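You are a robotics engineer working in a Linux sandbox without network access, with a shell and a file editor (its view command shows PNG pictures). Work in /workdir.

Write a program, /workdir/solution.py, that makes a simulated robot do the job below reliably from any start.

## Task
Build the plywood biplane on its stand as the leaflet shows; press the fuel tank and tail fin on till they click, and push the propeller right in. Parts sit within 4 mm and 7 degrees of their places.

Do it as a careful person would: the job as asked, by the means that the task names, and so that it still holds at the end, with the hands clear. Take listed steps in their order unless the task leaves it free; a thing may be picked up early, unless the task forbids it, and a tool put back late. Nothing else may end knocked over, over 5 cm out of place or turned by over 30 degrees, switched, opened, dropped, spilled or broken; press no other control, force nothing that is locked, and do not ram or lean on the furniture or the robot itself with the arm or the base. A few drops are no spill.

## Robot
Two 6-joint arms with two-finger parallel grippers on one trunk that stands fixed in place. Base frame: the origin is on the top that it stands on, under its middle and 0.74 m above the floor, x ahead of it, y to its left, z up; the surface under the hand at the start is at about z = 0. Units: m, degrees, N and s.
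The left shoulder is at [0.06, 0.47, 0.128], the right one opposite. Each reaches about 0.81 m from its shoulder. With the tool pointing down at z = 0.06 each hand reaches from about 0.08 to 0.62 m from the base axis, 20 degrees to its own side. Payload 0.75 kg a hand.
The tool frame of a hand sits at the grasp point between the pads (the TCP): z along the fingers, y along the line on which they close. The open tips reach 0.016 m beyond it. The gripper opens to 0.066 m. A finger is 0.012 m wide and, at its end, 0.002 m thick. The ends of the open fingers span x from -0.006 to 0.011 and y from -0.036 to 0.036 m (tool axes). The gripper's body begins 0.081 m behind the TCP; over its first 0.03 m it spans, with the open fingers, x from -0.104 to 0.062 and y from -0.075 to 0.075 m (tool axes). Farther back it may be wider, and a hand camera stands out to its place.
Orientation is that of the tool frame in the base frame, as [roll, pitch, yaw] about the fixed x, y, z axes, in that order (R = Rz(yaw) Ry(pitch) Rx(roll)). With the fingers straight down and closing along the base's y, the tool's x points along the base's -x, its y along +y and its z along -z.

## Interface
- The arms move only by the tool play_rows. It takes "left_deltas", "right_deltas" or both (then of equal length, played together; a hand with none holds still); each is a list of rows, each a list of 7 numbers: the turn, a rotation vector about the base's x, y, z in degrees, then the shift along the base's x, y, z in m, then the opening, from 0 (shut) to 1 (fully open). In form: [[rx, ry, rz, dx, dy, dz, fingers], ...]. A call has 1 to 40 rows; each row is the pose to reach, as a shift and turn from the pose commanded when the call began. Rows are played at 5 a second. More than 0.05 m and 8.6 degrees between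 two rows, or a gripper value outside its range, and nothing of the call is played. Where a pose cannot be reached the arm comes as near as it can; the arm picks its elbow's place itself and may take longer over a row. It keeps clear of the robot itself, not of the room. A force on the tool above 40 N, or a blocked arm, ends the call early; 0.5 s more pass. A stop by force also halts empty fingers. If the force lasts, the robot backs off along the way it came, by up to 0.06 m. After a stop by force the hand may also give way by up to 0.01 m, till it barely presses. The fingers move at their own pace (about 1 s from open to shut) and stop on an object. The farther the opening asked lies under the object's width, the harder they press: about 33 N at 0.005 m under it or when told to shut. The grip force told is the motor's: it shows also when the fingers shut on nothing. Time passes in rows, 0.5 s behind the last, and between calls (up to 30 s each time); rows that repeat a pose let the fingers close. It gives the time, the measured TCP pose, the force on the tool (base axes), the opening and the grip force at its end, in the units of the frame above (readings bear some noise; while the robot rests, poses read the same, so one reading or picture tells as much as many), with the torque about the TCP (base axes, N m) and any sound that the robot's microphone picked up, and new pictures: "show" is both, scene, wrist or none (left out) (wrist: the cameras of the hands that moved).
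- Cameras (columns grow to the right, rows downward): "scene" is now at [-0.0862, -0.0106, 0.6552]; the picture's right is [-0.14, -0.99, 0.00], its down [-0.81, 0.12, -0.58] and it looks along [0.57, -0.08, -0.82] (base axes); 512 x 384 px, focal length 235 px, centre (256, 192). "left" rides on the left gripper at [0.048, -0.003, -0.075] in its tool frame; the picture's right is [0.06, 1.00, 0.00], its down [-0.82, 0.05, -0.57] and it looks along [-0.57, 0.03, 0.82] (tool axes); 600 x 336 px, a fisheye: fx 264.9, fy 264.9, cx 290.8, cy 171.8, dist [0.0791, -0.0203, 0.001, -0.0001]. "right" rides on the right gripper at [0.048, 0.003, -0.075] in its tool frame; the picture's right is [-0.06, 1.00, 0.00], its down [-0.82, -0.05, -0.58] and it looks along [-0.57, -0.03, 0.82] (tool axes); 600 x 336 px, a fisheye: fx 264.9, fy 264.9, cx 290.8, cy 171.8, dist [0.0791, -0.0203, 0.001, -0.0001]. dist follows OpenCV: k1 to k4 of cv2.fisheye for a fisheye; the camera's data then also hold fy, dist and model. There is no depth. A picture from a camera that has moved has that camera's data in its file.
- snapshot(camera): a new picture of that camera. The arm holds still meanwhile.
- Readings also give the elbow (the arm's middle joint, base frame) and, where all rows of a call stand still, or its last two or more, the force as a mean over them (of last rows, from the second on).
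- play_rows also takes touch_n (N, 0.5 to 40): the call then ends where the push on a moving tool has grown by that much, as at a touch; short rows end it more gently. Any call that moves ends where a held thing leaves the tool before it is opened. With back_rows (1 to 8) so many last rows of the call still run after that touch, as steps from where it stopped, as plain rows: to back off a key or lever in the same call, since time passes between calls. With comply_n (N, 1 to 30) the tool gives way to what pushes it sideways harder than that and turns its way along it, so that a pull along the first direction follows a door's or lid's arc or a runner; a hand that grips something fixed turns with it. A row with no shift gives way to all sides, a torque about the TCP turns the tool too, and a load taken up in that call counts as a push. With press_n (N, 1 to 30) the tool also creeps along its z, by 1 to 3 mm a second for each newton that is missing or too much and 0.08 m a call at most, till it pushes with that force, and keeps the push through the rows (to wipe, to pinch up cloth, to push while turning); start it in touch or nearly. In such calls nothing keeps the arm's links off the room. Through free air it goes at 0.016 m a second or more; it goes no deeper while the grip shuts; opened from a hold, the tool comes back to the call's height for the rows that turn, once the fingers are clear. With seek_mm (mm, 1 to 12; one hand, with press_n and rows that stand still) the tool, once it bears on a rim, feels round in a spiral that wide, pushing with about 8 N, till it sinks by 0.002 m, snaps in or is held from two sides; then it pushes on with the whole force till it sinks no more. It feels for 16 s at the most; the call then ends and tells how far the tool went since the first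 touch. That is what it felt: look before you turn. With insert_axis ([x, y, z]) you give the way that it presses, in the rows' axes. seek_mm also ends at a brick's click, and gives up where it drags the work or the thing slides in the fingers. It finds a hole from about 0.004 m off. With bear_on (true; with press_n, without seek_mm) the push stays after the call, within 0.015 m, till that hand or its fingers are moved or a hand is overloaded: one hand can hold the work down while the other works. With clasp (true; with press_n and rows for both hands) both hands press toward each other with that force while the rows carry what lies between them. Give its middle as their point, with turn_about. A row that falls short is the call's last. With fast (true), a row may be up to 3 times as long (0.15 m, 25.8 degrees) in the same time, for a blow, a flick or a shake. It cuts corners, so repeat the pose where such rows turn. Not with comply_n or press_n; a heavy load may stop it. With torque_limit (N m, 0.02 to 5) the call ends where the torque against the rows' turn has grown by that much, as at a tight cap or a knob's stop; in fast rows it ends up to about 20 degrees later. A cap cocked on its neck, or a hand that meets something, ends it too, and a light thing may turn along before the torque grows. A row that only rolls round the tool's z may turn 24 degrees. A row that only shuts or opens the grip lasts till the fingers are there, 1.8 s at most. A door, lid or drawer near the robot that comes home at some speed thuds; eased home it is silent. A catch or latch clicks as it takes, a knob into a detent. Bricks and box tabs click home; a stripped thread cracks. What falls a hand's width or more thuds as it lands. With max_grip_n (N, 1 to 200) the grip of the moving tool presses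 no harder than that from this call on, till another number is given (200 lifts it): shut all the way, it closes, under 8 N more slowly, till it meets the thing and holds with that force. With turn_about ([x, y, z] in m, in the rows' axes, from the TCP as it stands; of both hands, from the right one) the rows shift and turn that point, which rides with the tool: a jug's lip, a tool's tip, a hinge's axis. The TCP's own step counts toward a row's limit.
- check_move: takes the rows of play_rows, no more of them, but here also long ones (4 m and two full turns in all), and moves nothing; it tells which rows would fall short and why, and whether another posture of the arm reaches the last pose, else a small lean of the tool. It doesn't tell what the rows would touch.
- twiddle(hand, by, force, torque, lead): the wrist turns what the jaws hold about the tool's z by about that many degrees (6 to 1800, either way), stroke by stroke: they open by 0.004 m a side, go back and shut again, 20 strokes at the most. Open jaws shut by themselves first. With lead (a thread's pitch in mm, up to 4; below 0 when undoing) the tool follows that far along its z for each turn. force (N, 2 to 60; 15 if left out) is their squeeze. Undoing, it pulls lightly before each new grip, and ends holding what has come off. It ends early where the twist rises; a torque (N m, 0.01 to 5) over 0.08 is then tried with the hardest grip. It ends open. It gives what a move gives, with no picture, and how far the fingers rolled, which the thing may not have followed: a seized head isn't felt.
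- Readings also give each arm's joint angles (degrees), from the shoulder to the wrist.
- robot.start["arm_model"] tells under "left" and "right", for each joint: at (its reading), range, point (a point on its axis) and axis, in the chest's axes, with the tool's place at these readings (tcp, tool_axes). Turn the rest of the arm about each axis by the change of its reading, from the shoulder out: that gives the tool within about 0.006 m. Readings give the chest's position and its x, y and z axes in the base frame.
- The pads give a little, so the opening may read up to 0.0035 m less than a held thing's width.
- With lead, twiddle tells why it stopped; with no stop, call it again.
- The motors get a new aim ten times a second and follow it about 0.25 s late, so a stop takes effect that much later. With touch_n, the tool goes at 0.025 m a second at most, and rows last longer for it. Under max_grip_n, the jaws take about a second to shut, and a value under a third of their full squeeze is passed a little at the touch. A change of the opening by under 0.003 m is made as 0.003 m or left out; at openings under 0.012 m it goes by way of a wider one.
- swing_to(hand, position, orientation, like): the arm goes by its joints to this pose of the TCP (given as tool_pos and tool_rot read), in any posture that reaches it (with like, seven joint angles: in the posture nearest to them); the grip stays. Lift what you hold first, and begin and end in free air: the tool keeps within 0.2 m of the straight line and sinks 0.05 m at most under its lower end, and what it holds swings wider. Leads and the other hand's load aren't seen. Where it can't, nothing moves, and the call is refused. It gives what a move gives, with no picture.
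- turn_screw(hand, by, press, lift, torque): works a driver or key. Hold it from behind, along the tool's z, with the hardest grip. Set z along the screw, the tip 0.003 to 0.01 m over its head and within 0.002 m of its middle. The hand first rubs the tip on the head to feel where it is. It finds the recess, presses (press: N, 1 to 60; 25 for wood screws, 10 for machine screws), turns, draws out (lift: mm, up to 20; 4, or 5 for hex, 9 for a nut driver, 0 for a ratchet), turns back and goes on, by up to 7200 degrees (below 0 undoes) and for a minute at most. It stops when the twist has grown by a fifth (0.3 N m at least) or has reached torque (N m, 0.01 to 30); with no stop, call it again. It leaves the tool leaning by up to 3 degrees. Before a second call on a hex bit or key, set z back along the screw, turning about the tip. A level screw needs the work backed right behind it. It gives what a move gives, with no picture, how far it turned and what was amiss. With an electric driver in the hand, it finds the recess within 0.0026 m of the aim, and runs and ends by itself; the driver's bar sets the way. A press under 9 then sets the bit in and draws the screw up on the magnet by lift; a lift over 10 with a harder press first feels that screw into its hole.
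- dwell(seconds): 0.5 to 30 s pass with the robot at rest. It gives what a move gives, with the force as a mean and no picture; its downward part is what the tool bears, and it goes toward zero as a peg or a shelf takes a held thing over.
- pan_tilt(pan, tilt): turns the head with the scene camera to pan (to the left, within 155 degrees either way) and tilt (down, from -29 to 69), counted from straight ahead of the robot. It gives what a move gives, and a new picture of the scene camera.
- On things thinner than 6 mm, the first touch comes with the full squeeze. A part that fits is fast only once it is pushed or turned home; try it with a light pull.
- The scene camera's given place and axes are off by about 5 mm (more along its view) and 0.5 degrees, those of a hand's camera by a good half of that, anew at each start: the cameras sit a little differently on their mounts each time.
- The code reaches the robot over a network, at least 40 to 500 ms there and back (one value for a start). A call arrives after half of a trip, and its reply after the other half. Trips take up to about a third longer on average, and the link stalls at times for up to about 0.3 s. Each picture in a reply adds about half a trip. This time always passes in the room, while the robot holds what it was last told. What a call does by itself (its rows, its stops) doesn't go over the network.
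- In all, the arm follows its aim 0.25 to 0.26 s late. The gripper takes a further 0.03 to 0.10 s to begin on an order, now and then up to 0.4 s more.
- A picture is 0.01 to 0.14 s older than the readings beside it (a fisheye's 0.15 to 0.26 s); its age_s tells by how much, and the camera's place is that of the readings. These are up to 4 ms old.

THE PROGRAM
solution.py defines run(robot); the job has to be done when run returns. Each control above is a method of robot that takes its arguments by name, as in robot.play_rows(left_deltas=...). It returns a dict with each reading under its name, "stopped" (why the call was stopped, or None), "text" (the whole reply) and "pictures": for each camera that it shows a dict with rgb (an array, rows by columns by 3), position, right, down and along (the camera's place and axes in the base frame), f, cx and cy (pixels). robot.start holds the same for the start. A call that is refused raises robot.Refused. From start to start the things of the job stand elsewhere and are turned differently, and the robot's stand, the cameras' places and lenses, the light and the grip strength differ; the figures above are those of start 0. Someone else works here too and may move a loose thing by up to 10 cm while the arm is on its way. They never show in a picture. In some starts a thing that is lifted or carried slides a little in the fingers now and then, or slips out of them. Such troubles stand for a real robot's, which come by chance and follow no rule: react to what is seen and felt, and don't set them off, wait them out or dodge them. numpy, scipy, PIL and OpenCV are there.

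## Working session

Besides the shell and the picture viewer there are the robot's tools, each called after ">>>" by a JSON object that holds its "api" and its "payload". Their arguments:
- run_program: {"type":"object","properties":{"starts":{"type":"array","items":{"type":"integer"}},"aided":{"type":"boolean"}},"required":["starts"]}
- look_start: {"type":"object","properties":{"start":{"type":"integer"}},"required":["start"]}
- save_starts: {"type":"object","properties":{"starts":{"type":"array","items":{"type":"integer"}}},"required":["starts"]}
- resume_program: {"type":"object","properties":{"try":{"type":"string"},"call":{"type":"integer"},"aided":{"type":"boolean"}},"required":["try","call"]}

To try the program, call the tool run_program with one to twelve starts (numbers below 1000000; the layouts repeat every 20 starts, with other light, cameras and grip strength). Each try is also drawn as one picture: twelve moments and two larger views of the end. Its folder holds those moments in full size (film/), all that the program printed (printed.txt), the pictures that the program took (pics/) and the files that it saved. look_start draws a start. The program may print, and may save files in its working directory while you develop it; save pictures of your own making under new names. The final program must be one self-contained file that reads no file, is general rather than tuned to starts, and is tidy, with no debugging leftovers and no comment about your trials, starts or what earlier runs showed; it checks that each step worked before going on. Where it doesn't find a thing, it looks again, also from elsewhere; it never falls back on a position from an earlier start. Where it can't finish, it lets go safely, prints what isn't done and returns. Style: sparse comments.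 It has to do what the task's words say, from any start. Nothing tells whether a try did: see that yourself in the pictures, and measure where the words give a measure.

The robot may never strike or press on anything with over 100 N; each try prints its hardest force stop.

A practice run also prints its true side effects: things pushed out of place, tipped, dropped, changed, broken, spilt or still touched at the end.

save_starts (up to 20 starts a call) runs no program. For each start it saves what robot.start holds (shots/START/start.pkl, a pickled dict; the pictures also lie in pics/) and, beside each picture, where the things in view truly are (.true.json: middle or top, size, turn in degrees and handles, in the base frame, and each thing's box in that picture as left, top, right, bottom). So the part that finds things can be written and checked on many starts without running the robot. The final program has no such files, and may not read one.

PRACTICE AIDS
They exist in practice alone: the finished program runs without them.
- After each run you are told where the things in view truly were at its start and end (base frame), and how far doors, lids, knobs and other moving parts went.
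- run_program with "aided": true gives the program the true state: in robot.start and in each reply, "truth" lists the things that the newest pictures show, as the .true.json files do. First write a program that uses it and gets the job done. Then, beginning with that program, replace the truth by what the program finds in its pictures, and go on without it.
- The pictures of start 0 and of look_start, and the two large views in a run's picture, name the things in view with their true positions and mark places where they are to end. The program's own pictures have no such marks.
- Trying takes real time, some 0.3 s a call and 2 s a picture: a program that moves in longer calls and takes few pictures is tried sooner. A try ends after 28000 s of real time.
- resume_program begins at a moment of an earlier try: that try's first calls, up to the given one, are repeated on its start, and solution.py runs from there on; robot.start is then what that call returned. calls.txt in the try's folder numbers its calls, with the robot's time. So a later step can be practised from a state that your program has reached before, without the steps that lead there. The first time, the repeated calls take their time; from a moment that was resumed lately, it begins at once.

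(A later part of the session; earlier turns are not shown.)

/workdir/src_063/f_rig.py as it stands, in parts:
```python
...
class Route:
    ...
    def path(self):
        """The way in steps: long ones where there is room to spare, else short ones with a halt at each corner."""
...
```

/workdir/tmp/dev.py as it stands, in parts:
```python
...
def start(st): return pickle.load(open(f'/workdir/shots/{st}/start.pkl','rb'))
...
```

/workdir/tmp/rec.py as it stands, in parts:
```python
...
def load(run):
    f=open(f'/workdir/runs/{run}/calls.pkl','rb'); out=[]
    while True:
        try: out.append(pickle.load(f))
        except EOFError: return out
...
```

View /workdir/tmp/o.png

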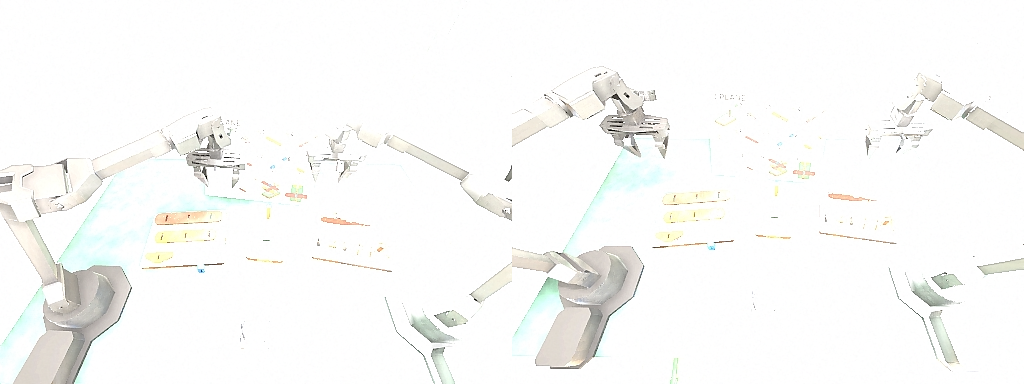

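```bash
cd /workdir && sed -n 1,347p src/h_find.py
```

```text
from g_plan import *
# ---------------------------------------------------------------- finding things

STEPS = ['undercarriage', 'lower wing', 'fuselage', 'strut', 'strut', 'upper wing', 'tank', 'tailplane', 'fin', 'propeller']
HEAD_POSES = [(0, 55), (12, 62), (-25, 50), (25, 50)]
SIGHT = unit(np.array([-.36, 0, .93]))
ANY_WAY = [unit(np.array(v, float)) for v in itertools.product((-1, 0, 1), repeat=3) if any(v)]


def holder(name, x, y, z, yaw=0):
    return name, pose(rz(yaw * DEG), np.array([x, y, z]) * MM)


HOLDERS = {'wing board': [holder('upper wing', 0, 68, 25), holder('lower wing', 0, -5, 25), holder('tailplane', -72, -76, 25)],
           'fuselage board': [holder('strut', 16.5, -46, 4), holder('strut', 54.5, -46, 4), holder('propeller', 90.5, -30, 33, 90),
                              holder('fuselage', -15.4, 52, 16, -90), holder('undercarriage', -66, -48, 4)]}


def upright(up):
    return rx(np.pi) if up @ Z < -.99 else turn(unit(np.cross(up, Z)) * np.arccos(min(up @ Z, 1)))


@functools.cache
def rests(name):
    """The ways up, in its own axes, in which a part can lie on a level top."""
    shape = SHAPES[name]
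    points = np.random.default_rng(0).uniform(shape.lo, shape.hi, (4000, 3))
    middle = points[np.min([piece.distance(points) for piece in shape.pieces], 0) < 0].mean(0)
    hull, found = ConvexHull(shape.corners), []
    normals, heights = hull.equations[:, :3], -hull.equations @ np.r_[middle, 1]
    for k in np.argsort(heights):
        rise = heights - heights[k] * (normals @ normals[k])
        if rise.min() > -1e-5 and (rise > .012 * MM)[normals @ normals[k] < .9999].all() and all(-normals[k] @ up < .9 for up in found):
            found.append(-normals[k])
    return found


class Search:
    """Where a picture differs from what is known, and how a missing thing would explain that."""

    def __init__(self, picture, world):
        self.picture, self.world, self.cargo = picture, world, []
        self.cost = np.minimum(picture.table[Picture.index(picture.image)], 7).astype(np.float32)
        self.update()

    def laden(self, name, T):
        return [(SHAPES[name], T)] + [(shape, T @ B) for shape, B in self.cargo]

    def update(self):
        self.view, self.known = self.picture.camera.pose(), self.world.bodies() + FEET
        (w, h), eye = self.picture.size, self.view[:3, 3]
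        uv = np.stack(np.meshgrid(np.arange(1., w + 1, 3), np.arange(1., h + 1, 3)), -1)
        rays = self.picture.rays(uv).reshape(-1, 3) @ self.view[:3, :3].T
        far, body, material, _ = cast(self.known, eye, rays)
        self.ground = (eye + rays * far[:, None]).reshape(*uv.shape[:2], 3)
        valid = ((self.ground[..., :2] > self.world.mat[0]) & (self.ground[..., :2] < self.world.mat[1])).all(-1) & self.picture.within(uv, 0)
        low = np.array([s.hi[2] < .1 and s not in (*FINGERS, PALM) for s, _ in self.known] + [True])[body]
        valid &= (norm(self.ground, axis=-1) > .06) & (low & (far < (1.2 if self.picture.lens is None else .42))).reshape(valid.shape)

        def full(mask):
            return np.kron(mask.reshape(valid.shape).astype(np.uint8), np.ones((3, 3), np.uint8))[:h, :w]

        usual = np.full((h, w), 7, np.float32)
        for m in np.unique(material):
            usual = np.where(cv2.dilate(full(material == m), np.ones((5, 5))), np.minimum(usual, self.cost[..., m]), usual)
        self.evidence = usual[..., None] - self.cost - .7
        # On a grey board a white thing shows by its edges alone.
        light, size = np.log(self.picture.image.mean(2) + 8), 5 if self.picture.lens is None else 15
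        board = cv2.erode(full(material == GREY), np.ones((5 + size // 3,) * 2))
        busy = (abs(cv2.GaussianBlur(light, (0, 0), .8) - cv2.GaussianBlur(light, (0, 0), 1.8)) > .014) * board
        busy = cv2.morphologyEx(busy, cv2.MORPH_CLOSE, cv2.getStructuringElement(cv2.MORPH_ELLIPSE, (size, size)))
        bright = light > cv2.GaussianBlur(light * board, (0, 0), 3 * size) / (cv2.GaussianBlur(board * 1., (0, 0), 3 * size) + 1e-6) + .13
        self.evidence[..., WHITE] = np.where(board, cv2.erode(busy, np.ones((2, 2))) * (2.7 + 3 * bright) - 1, self.evidence[..., WHITE])
        self.evidence *= full(valid)[..., None]

    def blobs(self, shape):
        main = [m for m in shape.materials if MATERIALS[m] not in ('dark', 'edge')]
        worth = (self.evidence[..., shape.materials].max(-1) > 1.5).astype(np.uint8)
        count, labels, boxes, middles = cv2.connectedComponentsWithStats(cv2.morphologyEx(worth, cv2.MORPH_CLOSE, np.ones((3, 3))))
        strength = np.maximum(self.evidence[..., main].max(-1).ravel() - 1.5, 0)
        total, mass = np.bincount(labels.ravel(), strength > 0, count), np.bincount(labels.ravel(), strength, count)
        found = []
        for k in np.argsort(-mass[1:])[:12] + 1:
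            u, v = middles[k].astype(int) // 3
            point = self.ground[v, u]
            share = total[k] * (norm(point - self.view[:3, 3]) / self.picture.f) ** 2 / shape.area
            if share > .03 and point[0] < .55 and point[2] < .15:
                found.append((abs(np.log(share / .5)) - np.log(mass[k] / total[k]), point, boxes[k, :4]))
        return [f[1:] for f in sorted(found, key=lambda f: f[0])[:4]]

    def guesses(self, name, point, box, ups):
        """Slides the thing's silhouettes over one blob."""
        shape, eye, half = SHAPES[name], self.view[:3, 3], 14 if name in PARTS else 22
        ahead = unit(point - eye)
        right = unit(np.cross(ahead, self.view[:3, 1]))
        axes = np.array([right, np.cross(ahead, right), ahead])
        pitch = shape.radius / half / (norm(point - eye) - .02)
        reach = half + int(min(max(box[2:]) / 2 / self.picture.f / pitch, 50)) + 3

        def fan(n):
            d = np.stack([*np.meshgrid(*[np.arange(-n, n + 1) * pitch] * 2), np.ones((2 * n + 1,) * 2)], -1) @ axes
            return d / norm(d, axis=-1, keepdims=True)

        wide, narrow = fan(reach), fan(half).reshape(-1, 3)
        uv = self.picture.project(wide @ self.view[:3, :3]).astype(np.float32)
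        blur = max(pitch * self.picture.f * .4, .3)
        maps = {m: cv2.remap(cv2.GaussianBlur(self.evidence[..., m], (0, 0), blur), uv[..., 0], uv[..., 1], cv2.INTER_LINEAR)
                for s, _ in self.laden(name, pose()) for m in s.materials}
        found = []
        for up in ups:
            for yaw in np.arange(0, 360, 20 if shape.radius < .04 else 10):
                R = rz(yaw * DEG) @ upright(up)
                height = shape.mid @ R[2] + (point[2] - (shape.corners @ R[2]).min() if name in PARTS else 0)

                def placed(d):
                    return pose(R, eye + d * (height - eye[2]) / min(d[2], -.05) - R @ shape.mid)

                _, body, material, _ = cast(self.laden(name, placed(ahead)), eye, narrow, floor=False)
                material = np.where(body >= 0, material, -1).reshape(2 * half + 1, -1)
                score = sum(cv2.matchTemplate(maps[m], (material == m).astype(np.float32), cv2.TM_CCORR) for m in maps)
                v, u = np.unravel_index(score.argmax(), score.shape)
                found.append((score[v, u] * (pitch * self.picture.f) ** 2, placed(wide[v + half, u + half])))
        return found

    def agreement(self, name, T, rays=3000):
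        """The evidence under the thing's silhouette, in all and on average, and how much of it is in view."""
        own = self.laden(name, T)
        uv = self.picture.project(apply(inv(self.view) @ T, SHAPES[name].skin))
        lo, hi = np.maximum(uv.min(0), 0), np.minimum(uv.max(0), self.picture.size - 1)
        step = max(1, np.sqrt(np.prod(np.maximum(hi - lo, 0)) / rays))
        grid = np.stack(np.meshgrid(np.arange(lo[0], hi[0], step), np.arange(lo[1], hi[1], step)), -1).reshape(-1, 2).round()
        _, body, material, _ = cast(own + self.known, self.view[:3, 3], self.picture.rays(grid) @ self.view[:3, :3].T)
        mine = (body >= 0) & (body < len(own))
        u, v = grid[mine].astype(int).T
        evidence = self.evidence[v, u, material[mine]].sum()
        return evidence * step ** 2, evidence / max(len(u), 1), self.picture.within(uv, 0).mean()

    def candidates(self, name, ups, hunches=()):
        shape, tried, results = SHAPES[name], [], []
        guesses = [g for point, box in self.blobs(shape) for g in self.guesses(name, point, box, ups)]
        guesses = sorted(guesses + [(self.agreement(name, T, 500)[0] * 1.3, T) for T in hunches], key=lambda g: -g[0])
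        for score, T in guesses[:150]:
            corners = np.vstack([apply(B, s.corners) for s, B in self.laden(name, T)])
            if score <= max(.4 * guesses[0][0], 0) or len(tried) >= (10 if max([0] + [r[0] for r in results]) > .8 else 30):
                break
            if any(norm(corners[::2, None] - other, axis=2).min(1).max() < min(.3 * shape.radius, .025) for other in tried):
                continue
            tried.append(corners)
            free = np.array([1, 1, 1] if name in PARTS else [.02, .02, 1])
            for k in (1, .4):
                centre = apply(T, shape.mid)
                cov = spread(free[[2, 2, 0]] * shape.radius * 70 * k, free * min(.3 / shape.radius + 2, 13) * k)
                ray = unit(centre - self.view[:3, 3])
                cov[:3, :3] += np.outer(ray, ray) * (.012 * k * free[0]) ** 2
                fit = Fit(self.picture, self.laden(name, T), self.known, centre, cov)
                T = nudged(pose(p=centre), fit.motion) @ pose(p=-centre) @ T
                if fit.support < .25:
                    break
            results.append((fit.support, *self.agreement(name, T), T, fit))
        return results


class Finder:
    """Keeps track of the things of the job."""

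    def __init__(self, rig):
        self.rig, self.world = rig, rig.world
        self.furniture = {name: self.missing(name) for name in ('stand', *HOLDERS)}
        self.stand, self.leaflet, self.parts = self.furniture['stand'], self.missing('leaflet'), [self.missing(name) for name in STEPS]
        self.find_furniture(Picture(rig.robot.start['pictures']['scene'], rig.head))

    def missing(self, name):
        thing = Thing(self.world, name, pose(), spread(1, 1))
        thing.found, thing.sided = False, True
        return thing

    def right_way_up(self, thing, T):
        """Of the poses that look alike, the one with the top up or, as after tipping off a board, outward."""
        outward = min((T[:3, 3] - self.furniture[name].centre() for name in HOLDERS), key=norm) * [1, 1, 0]
        T = max((T @ alike for alike in PARTS[thing.name].alike), key=lambda T: T[:3, 2] @ (Z + .3 * unit(outward)))
        thing.sided = T[2, 2] > .5
        return T

    def identify(self, thing, search, ups, hunches=(), least=.55):
        """Takes the best fitting of the search's candidates for the thing, if one is good enough."""
        search.cargo = [(p.shape, inv(thing.pose()) @ p.pose()) for p in self.parts if p.found and p.on(thing)]
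        if not thing.T[:3, 3].any():
            search.cargo = [(SHAPES[name], T) for name, T in HOLDERS.get(thing.name, [])[:3]]
        found = [c for c in search.candidates(thing.name, ups, hunches)
                 if c[0] > least and c[2] > .3 and c[3] > .6 and -.015 < apply(c[4], thing.shape.corners)[:, 2].min() < .15]
        if not found:
            return False
        *_, T, fit = max(found, key=lambda c: c[0] ** 2 * c[1])
        if thing in self.parts:
            thing.reset(self.right_way_up(thing, T), spread(30, 20))
        else:
            thing.reset(T, spread(np.array([30, 30, .1]), np.array([.1, .1, 10])))
        thing.found = thing.seen = True
        G = self.world.relation(thing, search.picture.camera, thing.centre())
        self.world.constrain(G, np.zeros(6), np.linalg.inv(fit.information / 4 + np.linalg.inv(spread(15, 10))))
        search.update()
        return True

    def fill(self, board):
        """Supposes that the parts which are still missing are in the board's holders."""
        supposed = []
        for name, T in HOLDERS.get(board.name, []):
            thing = next((p for p in self.parts if p.name == name and not p.found), None)
            if thing and gap([(thing.shape, board.pose() @ T)], [b for p in self.parts for b in p.bodies()], MM) >= MM:
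                thing.reset(T, spread(np.array([1, 1, .4]), np.array([.5, .5, .8])), board)
                thing.found = True
                supposed.append(thing)
        return supposed

    def backing(self, base):
        """How well the last picture bore out a thing and what is on it."""
        fits = [t.fit for t in [base] + self.parts if t.fit and (t is base or t.on(base))]
        return sum(fit.support * fit.count for fit in fits) / max(sum(fit.count for fit in fits), 1)

    def find_furniture(self, picture):
        self.find_leaflet(picture)
        self.stand.seen &= self.backing(self.stand) > .62
        lost = [t for t in self.furniture.values() if not t.seen]
        before = [(t.found, t.T) for t in lost]
        for thing in lost:
            thing.found = False
        search = Search(picture, self.world) if lost else None
        for thing, (found, T) in zip(lost, before):
            if not self.identify(thing, search, [Z], [T] * found):
                thing.found = found
            elif not found and self.fill(thing):
                search.update()

    def find_leaflet(self, picture):
        """The leaflet stands at the far side, often against the light, and shows by its edges alone."""
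        doubt, others = spread(np.array([20, 35, .1]), np.array([.02, .02, 5])), self.world.bodies(self.leaflet) + FEET
        shape, guesses = leaflet(0), [pose(rz(-np.pi / 2), (x, y, 0)) for x in (.5, .55, .6, .65) for y in (-.2, -.1, 0, .1, .2)]
        fits = [(Fit(picture, [(shape, T)], others, T[:3, 3], doubt), T) for T in guesses]
        fit, T = max(fits, key=lambda f: (f[0].support - .3) * f[0].count)
        if fit.support > .6 and (fit.support - .3) * fit.count > 45:
            self.leaflet.T, self.leaflet.found = nudged(T, fit.motion), True

    def survey(self):
        rig = self.rig
        for arm in rig.arms:
            if not arm.looks:
                rig.calibrate(arm)
        for pan, tilt in HEAD_POSES:
            self.clear_view()
            self.find_furniture(rig.look_round(pan, tilt))
            if all(t.found for t in (*self.furniture.values(), self.leaflet)):
                break
        # The wall on the left leaves a margin beside the boards.
        rig.wall = max([rig.wall] + [apply(T, s.corners)[:, 1].max() + .13 for name in HOLDERS for s, T in self.furniture[name].bodies()])
        self.world.mat[:, 1] = rig.wall - 1.2, rig.wall - .02
        for name in ('fuselage board', 'wing board', 'stand'):
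            board = self.furniture[name]
            if not board.found:
                raise Trouble('the %s is not to be seen' % name)
            held = [p for p in self.parts if p.parent is board]
            self.inspect(board, *held, distance=.25)
            if not board.seen:
                self.look_over()
                self.inspect(board, *held, distance=.25)
            for part in held:
                part.found = part.seen
        for part in self.parts:
            if not part.found:
                self.search(part)

    def clear_view(self):
        for arm in self.rig.arms:
            self.rig.park(arm)

    def viewpoint(self, points, distance, arms, visited, thing, side):
        """An arm, and a pose from which its camera has a good view of the points."""
        rig, options, centre = self.rig, [], points.mean(0)
        for arm in arms:
            eye = arm.camera.T[:3, 3]
            for yaw, lean in itertools.product(range(0, 360, 15), (0, 15, 30, 45)):
                R = rz(yaw * DEG) @ DOWN @ ry(-lean * DEG)
                T = pose(R, centre - R @ (eye + SIGHT * distance))
                cost = strain(arm, [T]) * .7 + abs(lean - 15) / 40 + norm(ik(arm.side, T) - arm.q) * .3 + 4 * (R @ SIGHT) @ side
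                options.append((cost + sum(3 * np.exp(-(norm(apply(T, eye) - v) / distance * 1.5) ** 2) for v in visited), arm, T))
        best, others = (np.inf, None, None), self.world.bodies(thing, *rig.arms)
        for cost, arm, T in sorted(options, key=lambda o: o[0]):
            if cost >= best[0]:
                break
            eye = apply(T, arm.camera.T[:3, 3])
            far = norm(points - eye, axis=1)
            cost += 4 * (cast(others, eye, (points - eye) / far[:, None])[0] < far - 3 * MM).mean()
            if cost < best[0] and rig.room(arm, ik(arm.side, T), others + (thing.bodies() if thing else []), .021, WIDEST) > .02:
                best = cost, arm, T
        if best[1] is None and distance > .26:
            raise Trouble('no place to look from')
        return best[1:] if best[1] else self.viewpoint(points, distance + .04, arms, visited, thing, side)

    def go_and_see(self, points, distance, visited, thing=None, side=0 * Z):
        rig = self.rig
        arm, T = self.viewpoint(points, distance, [a for a in rig.arms if not a.held], visited, thing, side)
        rig.park(rig.other(arm))
        rig.travel(arm, T)
        rig.fingers(arm, WIDEST)
        visited.append(arm.camera.pose()[:3, 3])
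        return arm

    def inspect(self, thing, *others, distance=.17, visited=None, side=0 * Z):
        """Looks closely at a thing where it is thought to be, if possible from the given side."""
        arm = self.go_and_see(apply(thing.pose(), thing.shape.skin[::5]), distance, [] if visited is None else visited, thing, side)
        return self.rig.look(arm, thing, *others)

    def rest(self, thing):
        """A loose part touches what is under it."""
        points = apply(thing.pose(), thing.shape.corners)
        under = [b for t in self.furniture.values() for b in t.bodies()]
        height = np.min([points[:, 2]] + [s.pieces[0].distance(apply(inv(T), points)) for s, T in under], 0)
        if abs(height.min()) < 8 * MM:
            G = about(-points[height.argmin()])[2:3] @ thing.jacobian()
            self.world.constrain(G, -height.min(keepdims=True), np.eye(1) * (.7 * MM) ** 2)
            up = max((thing.pose()[:3, :3] @ up for up in rests(thing.name)), key=lambda up: up[2])
            if up[2] > np.cos(10 * DEG) and gap(thing.bodies(), self.world.bodies(thing), 3 * MM) > 2 * MM:
                self.world.constrain(thing.jacobian()[3:5], np.cross(up, Z)[:2], np.eye(2) * (.7 * DEG) ** 2)

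    def recognise(self, thing, picture, visited):
        """Searches a close picture for a part, and confirms it from another side."""
        search = Search(picture, self.world)
        if not (self.identify(thing, search, rests(thing.name), least=.7) or self.identify(thing, search, ANY_WAY, least=.5)):
            return False
        self.rest(thing)
        for _ in range(3):
            picture = self.inspect(thing, distance=.11 + thing.shape.radius, visited=visited)
            if thing.seen and thing.fit.support > .65:
                self.rest(thing)
                return True
            thing.found = False
            if not self.identify(thing, Search(picture, self.world), rests(thing.name) + ANY_WAY, [thing.pose()], .5):
                break
        thing.found = False
        return False

    def look_over(self):
        self.clear_view()
        for pan, tilt in HEAD_POSES:
            self.find_furniture(self.rig.look_round(pan, tilt))
            if all(t.seen for t in self.furniture.values()):
                break
```

```bash
cd /workdir && python3 - <<'E'
import glob,pickle,numpy as np,cv2,os
seen={}
for d in sorted(glob.glob('runs/*_start*'))+glob.glob('shots/*'):
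    k=d.split('start')[-1].split('/')[-1]
    if k in seen: continue
    try:
        if os.path.exists(d+'/calls.pkl'): st=pickle.load(open(d+'/calls.pkl','rb'))[2]
        elif os.path.exists(d+'/start.pkl'): st=pickle.load(open(d+'/start.pkl','rb'))
        else: continue
        if st.get('t',0)>1: continue
        seen[k]=[np.mean(st['pictures'][c]['rgb']) for c in ('scene','left','right')]
    except Exception as e: pass
A=np.array(list(seen.values())); K=np.array(list(seen)); print(len(A))
for i in range(3):
    o=A[:,i].argsort(); print([(K[j],round(A[j,i])) for j in [*o[:4],o[len(o)//2],*o[-5:]]])
E
ls shots | wc -l
```

```text
113
[(np.str_('390'), 96), (np.str_('334'), 96), (np.str_('360'), 97), (np.str_('349'), 98), (np.str_('395'), 122), (np.str_('338'), 147), (np.str_('325'), 149), (np.str_('388'), 150), (np.str_('417'), 152), (np.str_('415'), 249)]
[(np.str_('417'), 67), (np.str_('383'), 71), (np.str_('402'), 75), (np.str_('392'), 78), (np.str_('320'), 100), (np.str_('315'), 123), (np.str_('325'), 124), (np.str_('414'), 132), (np.str_('410'), 137), (np.str_('350'), 148)]
[(np.str_('16'), 82), (np.str_('417'), 84), (np.str_('402'), 85), (np.str_('343'), 85), (np.str_('377'), 111), (np.str_('350'), 131), (np.str_('11'), 132), (np.str_('331'), 133), (np.str_('414'), 133), (np.str_('319'), 136)]
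20
```

```bash
cd /workdir; ls; ls tmp | head -100; wc -l src/*.py; grep -E 'TROUBLE| > |!!|DONE' runs/064_start414/log.txt | tail -60
```

```text
lib
pics
runs
shots
solution.py
src
src_023
src_026
src_033
src_035
src_037
src_040
src_042
src_046
src_047
src_050
src_053
src_055
src_059
src_063
start0
tmp
P.json
P1.json
__pycache__
a.png
a.txt
b.png
b.txt
b1.png
b2.png
ba.py
ba1.pkl
base.pkl
boot.py
bundle.py
bundle_033.py
bundle_037.py
bundle_050.py
bundle_060.py
cams.pkl
case_019_start0_35.pkl
case_019_start0_37.pkl
case_019_start0_54.pkl
case_019_start7_28.pkl
cases
cl.py
cm.py
cm2.py
cm3.py
cm4.py
cm_s.pkl
col.py
crop.py
dev.py
dev_solution.py
devjob.py
drops.py
drops2.py
drops3.py
drops_1.pkl
drops_2.pkl
e30.py
e31.py
e32.py
e33.py
ed.py
ev.sh
events.sh
ex2.py
f.txt
f2.py
f3.py
fake.py
fent.py
first.py
ft.py
fv.py
h1.py
hreg.py
i_job_old.py
j1.py
j2.py
j297.pkl
k.py
lf.py
lf2.py
lf3.py
lf4.py
lf_a.txt
lf_b.txt
lg.sh
ll.sh
lv.py
m0.png
m1.png
m2.png
m3.png
mm.py
models.py
mont.py
new.pkl
o.png
o1.png
o2.png
oor.py
ov.py
p1.py
p27.py
p28.py
p29.py
p30.py
p40.py
pent.py
pm.py
popl.py
q.py
r1.py
r1.txt
r2.txt
raw.py
reach.py
   136 src/a_kin.py
   160 src/b_geo.py
    85 src/c_parts.py
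   382 src/d_world.py
    52 src/e_arm.py
   255 src/f_rig.py
   269 src/g_plan.py
   380 src/h_find.py
   772 src/i_job.py
  2491 total
22 0  > search tank
28 0  > search fin
72 0 DONE undercarriage [ 0.1  0.  -0.  -0.   0.2  0.1] clicks 0
104 0 DONE lower wing [ 0.4 -0.3  0.3  0.1  0.   0.1] clicks 0
139 0 DONE fuselage [-0.1 -0.5  0.1  0.   0.2  0.6] clicks 0
167 0 DONE strut [ 0.1  0.1 -1.1  0.5  1.1  0.1] clicks 0
198 0 DONE strut [-0.2 -3.4  0.2  0.3  0.2  2. ] clicks 0
233 0 DONE upper wing [-0.1  0.   0.2 -0.3  0.1  0.8] clicks 0
263 544   !! play_rows heard: snap
268 0 DONE tank [ 0.   0.3  0.6 -0.1 -0.1  0.2] clicks 1
301 0 DONE tailplane [-3.4 -0.2 -0.  -0.1 -0.2  1.7] clicks 1
333 0  TROUBLE the fuselage is not where it should be
333 0  > recover fin
334 695  > look_over
337 0  > put_down right
392 825   !! play_rows heard: snap
397 0 DONE fin [ 1.2 -0.5  1.7  0.2  0.2 -0.4] clicks 2
438 0 DONE propeller [ 1.2 -0.4 -0.3  0.8  1.3  1.9] clicks 2
460 0  > move_aside propeller
460 0  > put_down right
467 0  > search propeller
512 0  TROUBLE the fuselage is not where it should be
512 0  > recover propeller
513 1181  > look_over
519 0  > put_down right
538 0  TROUBLE the fuselage is not where it should be
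538 0  > recover propeller
539 1242  > look_over
545 0  > put_down right
564 0  TROUBLE the fuselage is not where it should be
564 0  > recover propeller
565 1301  > look_over
571 0  > put_down right
591 0  TROUBLE the fuselage is not where it should be
591 0  > recover propeller
592 1363  > look_over
598 0  > put_down right
617 0  TROUBLE the fuselage is not where it should be
617 0  > recover propeller
619 1426  > look_over
627 0  TROUBLE the fuselage is not where it should be
627 0  > recover propeller
628 1445  > look_over
634 0  > put_down right
655 0  TROUBLE the propeller is not where it should be
655 0  > recover propeller
657 1525  > look_over
664 0  > put_down right
682 0  > move_aside propeller
682 0  > put_down right
683 1612   !! play_rows stopped in row 27 (right hand): the held thing left the tool; the commanded pose is now the measured one
683 1612  TROUBLE a move ended early: stopped in row 27 (right hand): the held thing left the tool; the commanded pose is now the measured one
683 1612  > recover propeller
684 1613  > search propeller
704 1671  TROUBLE the fingers did not close on the propeller
704 1671  > recover propeller
709 0  > search propeller
812 0  TROUBLE the propeller is not to be found
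812 0  TROUBLE giving up on the propeller
```

```bash
cd /workdir; cat src/h_find.py
```

```text
from g_plan import *
# ---------------------------------------------------------------- finding things

STEPS = ['undercarriage', 'lower wing', 'fuselage', 'strut', 'strut', 'upper wing', 'tank', 'tailplane', 'fin', 'propeller']
HEAD_POSES = [(0, 55), (12, 62), (-25, 50), (25, 50)]
SIGHT = unit(np.array([-.36, 0, .93]))
ANY_WAY = [unit(np.array(v, float)) for v in itertools.product((-1, 0, 1), repeat=3) if any(v)]


def holder(name, x, y, z, yaw=0):
    return name, pose(rz(yaw * DEG), np.array([x, y, z]) * MM)


HOLDERS = {'wing board': [holder('upper wing', 0, 68, 25), holder('lower wing', 0, -5, 25), holder('tailplane', -72, -76, 25)],
           'fuselage board': [holder('strut', 16.5, -46, 4), holder('strut', 54.5, -46, 4), holder('propeller', 90.5, -30, 33, 90),
                              holder('fuselage', -15.4, 52, 16, -90), holder('undercarriage', -66, -48, 4)]}


def upright(up):
    return rx(np.pi) if up @ Z < -.99 else turn(unit(np.cross(up, Z)) * np.arccos(min(up @ Z, 1)))


@functools.cache
def rests(name):
    """The ways up, in its own axes, in which a part can lie on a level top."""
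    shape = SHAPES[name]
    points = np.random.default_rng(0).uniform(shape.lo, shape.hi, (4000, 3))
    middle = points[np.min([piece.distance(points) for piece in shape.pieces], 0) < 0].mean(0)
    hull, found = ConvexHull(shape.corners), []
    normals, heights = hull.equations[:, :3], -hull.equations @ np.r_[middle, 1]
    for k in np.argsort(heights):
        rise = heights - heights[k] * (normals @ normals[k])
        if rise.min() > -1e-5 and (rise > .012 * MM)[normals @ normals[k] < .9999].all() and all(-normals[k] @ up < .9 for up in found):
            found.append(-normals[k])
    return found


class Search:
    """Where a picture differs from what is known, and how a missing thing would explain that."""

    def __init__(self, picture, world):
        self.picture, self.world, self.cargo = picture, world, []
        self.cost = np.minimum(picture.table[Picture.index(picture.image)], 7).astype(np.float32)
        self.update()

    def laden(self, name, T):
        return [(SHAPES[name], T)] + [(shape, T @ B) for shape, B in self.cargo]

    def update(self):
        self.view, self.known = self.picture.camera.pose(), self.world.bodies() + FEET
        (w, h), eye = self.picture.size, self.view[:3, 3]
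        uv = np.stack(np.meshgrid(np.arange(1., w + 1, 3), np.arange(1., h + 1, 3)), -1)
        rays = self.picture.rays(uv).reshape(-1, 3) @ self.view[:3, :3].T
        far, body, material, _ = cast(self.known, eye, rays)
        self.ground = (eye + rays * far[:, None]).reshape(*uv.shape[:2], 3)
        valid = ((self.ground[..., :2] > self.world.mat[0]) & (self.ground[..., :2] < self.world.mat[1])).all(-1) & self.picture.within(uv, 0)
        low = np.array([s.hi[2] < .1 and s not in (*FINGERS, PALM) for s, _ in self.known] + [True])[body]
        valid &= (norm(self.ground, axis=-1) > .06) & (low & (far < (1.2 if self.picture.lens is None else .42))).reshape(valid.shape)

        def full(mask):
            return np.kron(mask.reshape(valid.shape).astype(np.uint8), np.ones((3, 3), np.uint8))[:h, :w]

        usual = np.full((h, w), 7, np.float32)
        for m in np.unique(material):
            usual = np.where(cv2.dilate(full(material == m), np.ones((5, 5))), np.minimum(usual, self.cost[..., m]), usual)
        self.evidence = usual[..., None] - self.cost - .7
        # On a grey board a white thing shows by its edges alone.
        light, size = np.log(self.picture.image.mean(2) + 8), 5 if self.picture.lens is None else 15
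        board = cv2.erode(full(material == GREY), np.ones((5 + size // 3,) * 2))
        busy = (abs(cv2.GaussianBlur(light, (0, 0), .8) - cv2.GaussianBlur(light, (0, 0), 1.8)) > .014) * board
        busy = cv2.morphologyEx(busy, cv2.MORPH_CLOSE, cv2.getStructuringElement(cv2.MORPH_ELLIPSE, (size, size)))
        bright = light > cv2.GaussianBlur(light * board, (0, 0), 3 * size) / (cv2.GaussianBlur(board * 1., (0, 0), 3 * size) + 1e-6) + .13
        self.evidence[..., WHITE] = np.where(board, cv2.erode(busy, np.ones((2, 2))) * (2.7 + 3 * bright) - 1, self.evidence[..., WHITE])
        self.evidence *= full(valid)[..., None]

    def blobs(self, shape):
        main = [m for m in shape.materials if MATERIALS[m] not in ('dark', 'edge')]
        worth = (self.evidence[..., shape.materials].max(-1) > 1.5).astype(np.uint8)
        count, labels, boxes, middles = cv2.connectedComponentsWithStats(cv2.morphologyEx(worth, cv2.MORPH_CLOSE, np.ones((3, 3))))
        strength = np.maximum(self.evidence[..., main].max(-1).ravel() - 1.5, 0)
        total, mass = np.bincount(labels.ravel(), strength > 0, count), np.bincount(labels.ravel(), strength, count)
        found = []
        for k in np.argsort(-mass[1:])[:12] + 1:
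            u, v = middles[k].astype(int) // 3
            point = self.ground[v, u]
            share = total[k] * (norm(point - self.view[:3, 3]) / self.picture.f) ** 2 / shape.area
            if share > .03 and point[0] < .55 and point[2] < .15:
                found.append((abs(np.log(share / .5)) - np.log(mass[k] / total[k]), point, boxes[k, :4]))
        return [f[1:] for f in sorted(found, key=lambda f: f[0])[:4]]

    def guesses(self, name, point, box, ups):
        """Slides the thing's silhouettes over one blob."""
        shape, eye, half = SHAPES[name], self.view[:3, 3], 14 if name in PARTS else 22
        ahead = unit(point - eye)
        right = unit(np.cross(ahead, self.view[:3, 1]))
        axes = np.array([right, np.cross(ahead, right), ahead])
        pitch = shape.radius / half / (norm(point - eye) - .02)
        reach = half + int(min(max(box[2:]) / 2 / self.picture.f / pitch, 50)) + 3

        def fan(n):
            d = np.stack([*np.meshgrid(*[np.arange(-n, n + 1) * pitch] * 2), np.ones((2 * n + 1,) * 2)], -1) @ axes
            return d / norm(d, axis=-1, keepdims=True)

        wide, narrow = fan(reach), fan(half).reshape(-1, 3)
        uv = self.picture.project(wide @ self.view[:3, :3]).astype(np.float32)
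        blur = max(pitch * self.picture.f * .4, .3)
        maps = {m: cv2.remap(cv2.GaussianBlur(self.evidence[..., m], (0, 0), blur), uv[..., 0], uv[..., 1], cv2.INTER_LINEAR)
                for s, _ in self.laden(name, pose()) for m in s.materials}
        found = []
        for up in ups:
            for yaw in np.arange(0, 360, 20 if shape.radius < .04 else 10):
                R = rz(yaw * DEG) @ upright(up)
                height = shape.mid @ R[2] + (point[2] - (shape.corners @ R[2]).min() if name in PARTS else 0)

                def placed(d):
                    return pose(R, eye + d * (height - eye[2]) / min(d[2], -.05) - R @ shape.mid)

                _, body, material, _ = cast(self.laden(name, placed(ahead)), eye, narrow, floor=False)
                material = np.where(body >= 0, material, -1).reshape(2 * half + 1, -1)
                score = sum(cv2.matchTemplate(maps[m], (material == m).astype(np.float32), cv2.TM_CCORR) for m in maps)
                v, u = np.unravel_index(score.argmax(), score.shape)
                found.append((score[v, u] * (pitch * self.picture.f) ** 2, placed(wide[v + half, u + half])))
        return found

    def agreement(self, name, T, rays=3000):
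        """The evidence under the thing's silhouette, in all and on average, and how much of it is in view."""
        own = self.laden(name, T)
        uv = self.picture.project(apply(inv(self.view) @ T, SHAPES[name].skin))
        lo, hi = np.maximum(uv.min(0), 0), np.minimum(uv.max(0), self.picture.size - 1)
        step = max(1, np.sqrt(np.prod(np.maximum(hi - lo, 0)) / rays))
        grid = np.stack(np.meshgrid(np.arange(lo[0], hi[0], step), np.arange(lo[1], hi[1], step)), -1).reshape(-1, 2).round()
        _, body, material, _ = cast(own + self.known, self.view[:3, 3], self.picture.rays(grid) @ self.view[:3, :3].T)
        mine = (body >= 0) & (body < len(own))
        u, v = grid[mine].astype(int).T
        evidence = self.evidence[v, u, material[mine]].sum()
        return evidence * step ** 2, evidence / max(len(u), 1), self.picture.within(uv, 0).mean()

    def candidates(self, name, ups, hunches=()):
        shape, tried, results = SHAPES[name], [], []
        guesses = [g for point, box in self.blobs(shape) for g in self.guesses(name, point, box, ups)]
        guesses = sorted(guesses + [(self.agreement(name, T, 500)[0] * 1.3, T) for T in hunches], key=lambda g: -g[0])
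        for score, T in guesses[:150]:
            corners = np.vstack([apply(B, s.corners) for s, B in self.laden(name, T)])
            if score <= max(.4 * guesses[0][0], 0) or len(tried) >= (10 if max([0] + [r[0] for r in results]) > .8 else 30):
                break
            if any(norm(corners[::2, None] - other, axis=2).min(1).max() < min(.3 * shape.radius, .025) for other in tried):
                continue
            tried.append(corners)
            free = np.array([1, 1, 1] if name in PARTS else [.02, .02, 1])
            for k in (1, .4):
                centre = apply(T, shape.mid)
                cov = spread(free[[2, 2, 0]] * shape.radius * 70 * k, free * min(.3 / shape.radius + 2, 13) * k)
                ray = unit(centre - self.view[:3, 3])
                cov[:3, :3] += np.outer(ray, ray) * (.012 * k * free[0]) ** 2
                fit = Fit(self.picture, self.laden(name, T), self.known, centre, cov)
                T = nudged(pose(p=centre), fit.motion) @ pose(p=-centre) @ T
                if fit.support < .25:
                    break
            results.append((fit.support, *self.agreement(name, T), T, fit))
        return results


class Finder:
    """Keeps track of the things of the job."""

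    def __init__(self, rig):
        self.rig, self.world = rig, rig.world
        self.furniture = {name: self.missing(name) for name in ('stand', *HOLDERS)}
        self.stand, self.leaflet, self.parts = self.furniture['stand'], self.missing('leaflet'), [self.missing(name) for name in STEPS]
        self.find_furniture(Picture(rig.robot.start['pictures']['scene'], rig.head))

    def missing(self, name):
        thing = Thing(self.world, name, pose(), spread(1, 1))
        thing.found, thing.sided = False, True
        return thing

    def right_way_up(self, thing, T):
        """Of the poses that look alike, the one with the top up or, as after tipping off a board, outward."""
        outward = min((T[:3, 3] - self.furniture[name].centre() for name in HOLDERS), key=norm) * [1, 1, 0]
        T = max((T @ alike for alike in PARTS[thing.name].alike), key=lambda T: T[:3, 2] @ (Z + .3 * unit(outward)))
        thing.sided = T[2, 2] > .5
        return T

    def identify(self, thing, search, ups, hunches=(), least=.55):
        """Takes the best fitting of the search's candidates for the thing, if one is good enough."""
        search.cargo = [(p.shape, inv(thing.pose()) @ p.pose()) for p in self.parts if p.found and p.on(thing)]
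        if not thing.T[:3, 3].any():
            search.cargo = [(SHAPES[name], T) for name, T in HOLDERS.get(thing.name, [])[:3]]
        found = [c for c in search.candidates(thing.name, ups, hunches)
                 if c[0] > least and c[2] > .3 and c[3] > .6 and -.015 < apply(c[4], thing.shape.corners)[:, 2].min() < .15]
        if not found:
            return False
        *_, T, fit = max(found, key=lambda c: c[0] ** 2 * c[1])
        if thing in self.parts:
            thing.reset(self.right_way_up(thing, T), spread(30, 20))
        else:
            thing.reset(T, spread(np.array([30, 30, .1]), np.array([.1, .1, 10])))
        thing.found = thing.seen = True
        G = self.world.relation(thing, search.picture.camera, thing.centre())
        self.world.constrain(G, np.zeros(6), np.linalg.inv(fit.information / 4 + np.linalg.inv(spread(15, 10))))
        search.update()
        return True

    def fill(self, board):
        """Supposes that the parts which are still missing are in the board's holders."""
        supposed = []
        for name, T in HOLDERS.get(board.name, []):
            thing = next((p for p in self.parts if p.name == name and not p.found), None)
            if thing and gap([(thing.shape, board.pose() @ T)], [b for p in self.parts for b in p.bodies()], MM) >= MM:
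                thing.reset(T, spread(np.array([1, 1, .4]), np.array([.5, .5, .8])), board)
                thing.found = True
                supposed.append(thing)
        return supposed

    def backing(self, base):
        """How well the last picture bore out a thing and what is on it."""
        fits = [t.fit for t in [base] + self.parts if t.fit and (t is base or t.on(base))]
        return sum(fit.support * fit.count for fit in fits) / max(sum(fit.count for fit in fits), 1)

    def find_furniture(self, picture):
        self.find_leaflet(picture)
        self.stand.seen &= self.backing(self.stand) > .62
        lost = [t for t in self.furniture.values() if not t.seen]
        before = [(t.found, t.T) for t in lost]
        for thing in lost:
            thing.found = False
        search = Search(picture, self.world) if lost else None
        for thing, (found, T) in zip(lost, before):
            if not self.identify(thing, search, [Z], [T] * found):
                thing.found = found
            elif not found and self.fill(thing):
                search.update()

    def find_leaflet(self, picture):
        """The leaflet stands at the far side, often against the light, and shows by its edges alone."""
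        doubt, others = spread(np.array([20, 35, .1]), np.array([.02, .02, 5])), self.world.bodies(self.leaflet) + FEET
        shape, guesses = leaflet(0), [pose(rz(-np.pi / 2), (x, y, 0)) for x in (.5, .55, .6, .65) for y in (-.2, -.1, 0, .1, .2)]
        fits = [(Fit(picture, [(shape, T)], others, T[:3, 3], doubt), T) for T in guesses]
        fit, T = max(fits, key=lambda f: (f[0].support - .3) * f[0].count)
        if fit.support > .6 and (fit.support - .3) * fit.count > 45:
            self.leaflet.T, self.leaflet.found = nudged(T, fit.motion), True

    def survey(self):
        rig = self.rig
        for arm in rig.arms:
            if not arm.looks:
                rig.calibrate(arm)
        for pan, tilt in HEAD_POSES:
            self.clear_view()
            self.find_furniture(rig.look_round(pan, tilt))
            if all(t.found for t in (*self.furniture.values(), self.leaflet)):
                break
        # The wall on the left leaves a margin beside the boards.
        rig.wall = max([rig.wall] + [apply(T, s.corners)[:, 1].max() + .13 for name in HOLDERS for s, T in self.furniture[name].bodies()])
        self.world.mat[:, 1] = rig.wall - 1.2, rig.wall - .02
        for name in ('fuselage board', 'wing board', 'stand'):
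            board = self.furniture[name]
            if not board.found:
                raise Trouble('the %s is not to be seen' % name)
            held = [p for p in self.parts if p.parent is board]
            self.inspect(board, *held, distance=.25)
            if not board.seen:
                self.look_over()
                self.inspect(board, *held, distance=.25)
            for part in held:
                part.found = part.seen
        for part in self.parts:
            if not part.found:
                self.search(part)

    def clear_view(self):
        for arm in self.rig.arms:
            self.rig.park(arm)

    def viewpoint(self, points, distance, arms, visited, thing, side):
        """An arm, and a pose from which its camera has a good view of the points."""
        rig, options, centre = self.rig, [], points.mean(0)
        for arm in arms:
            eye = arm.camera.T[:3, 3]
            for yaw, lean in itertools.product(range(0, 360, 15), (0, 15, 30, 45)):
                R = rz(yaw * DEG) @ DOWN @ ry(-lean * DEG)
                T = pose(R, centre - R @ (eye + SIGHT * distance))
                cost = strain(arm, [T]) * .7 + abs(lean - 15) / 40 + norm(ik(arm.side, T) - arm.q) * .3 + 4 * (R @ SIGHT) @ side
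                options.append((cost + sum(3 * np.exp(-(norm(apply(T, eye) - v) / distance * 1.5) ** 2) for v in visited), arm, T))
        best, others = (np.inf, None, None), self.world.bodies(thing, *rig.arms)
        for cost, arm, T in sorted(options, key=lambda o: o[0]):
            if cost >= best[0]:
                break
            eye = apply(T, arm.camera.T[:3, 3])
            far = norm(points - eye, axis=1)
            cost += 4 * (cast(others, eye, (points - eye) / far[:, None])[0] < far - 3 * MM).mean()
            if cost < best[0] and rig.room(arm, ik(arm.side, T), others + (thing.bodies() if thing else []), .021, WIDEST) > .02:
                best = cost, arm, T
        if best[1] is None and distance > .26:
            raise Trouble('no place to look from')
        return best[1:] if best[1] else self.viewpoint(points, distance + .04, arms, visited, thing, side)

    def go_and_see(self, points, distance, visited, thing=None, side=0 * Z):
        rig = self.rig
        arm, T = self.viewpoint(points, distance, [a for a in rig.arms if not a.held], visited, thing, side)
        rig.park(rig.other(arm))
        rig.travel(arm, T)
        rig.fingers(arm, WIDEST)
        visited.append(arm.camera.pose()[:3, 3])
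        return arm

    def inspect(self, thing, *others, distance=.17, visited=None, side=0 * Z):
        """Looks closely at a thing where it is thought to be, if possible from the given side."""
        arm = self.go_and_see(apply(thing.pose(), thing.shape.skin[::5]), distance, [] if visited is None else visited, thing, side)
        return self.rig.look(arm, thing, *others)

    def rest(self, thing):
        """A loose part touches what is under it."""
        points = apply(thing.pose(), thing.shape.corners)
        under = [b for t in self.furniture.values() for b in t.bodies()]
        height = np.min([points[:, 2]] + [s.pieces[0].distance(apply(inv(T), points)) for s, T in under], 0)
        if abs(height.min()) < 8 * MM:
            G = about(-points[height.argmin()])[2:3] @ thing.jacobian()
            self.world.constrain(G, -height.min(keepdims=True), np.eye(1) * (.7 * MM) ** 2)
            up = max((thing.pose()[:3, :3] @ up for up in rests(thing.name)), key=lambda up: up[2])
            if up[2] > np.cos(10 * DEG) and gap(thing.bodies(), self.world.bodies(thing), 3 * MM) > 2 * MM:
                self.world.constrain(thing.jacobian()[3:5], np.cross(up, Z)[:2], np.eye(2) * (.7 * DEG) ** 2)

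    def recognise(self, thing, picture, visited):
        """Searches a close picture for a part, and confirms it from another side."""
        search = Search(picture, self.world)
        if not (self.identify(thing, search, rests(thing.name), least=.7) or self.identify(thing, search, ANY_WAY, least=.5)):
            return False
        self.rest(thing)
        for _ in range(3):
            picture = self.inspect(thing, distance=.11 + thing.shape.radius, visited=visited)
            if thing.seen and thing.fit.support > .65:
                self.rest(thing)
                return True
            thing.found = False
            if not self.identify(thing, Search(picture, self.world), rests(thing.name) + ANY_WAY, [thing.pose()], .5):
                break
        thing.found = False
        return False

    def look_over(self):
        self.clear_view()
        for pan, tilt in HEAD_POSES:
            self.find_furniture(self.rig.look_round(pan, tilt))
            if all(t.seen for t in self.furniture.values()):
                break

    def locate(self, thing):
        """Looks for a part where it was, then there again if what it lay on has been moved, then all over."""
        for _ in range(thing.found * (1 + (thing.parent is not None))):
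            self.inspect(thing)
            if thing.seen:
                return
            if thing.parent is not None:
                self.look_over()
        self.search(thing)

    def search(self, thing):
        """Finds a part: where the head sees something of its colour, or else by going over the table."""
        last, visited = thing.centre() if thing.T[:3, 3].any() else self.furniture['wing board'].centre(), []
        thing.found = False
        for pan, tilt in HEAD_POSES[:2]:
            self.clear_view()
            picture = self.rig.look_round(pan, tilt)
            self.find_furniture(picture)
            for point, _ in Search(picture, self.world).blobs(thing.shape)[:3]:
                if self.search_at(thing, point, visited):
                    return
        for point in sorted(np.array(list(itertools.product((.12, .27, .42), np.arange(-.52, .5, .165), [0]))), key=lambda p: norm(p - last)):
            if self.search_at(thing, point, visited):
                return
        raise Trouble('the %s is not to be found' % thing.name)

    def search_at(self, thing, point, visited):
        try:
            arm = self.go_and_see(np.array([point + .01 * Z]), .21, visited)
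            return self.recognise(thing, self.rig.look(arm), visited)
        except Trouble:
            thing.found = False
            return False
```

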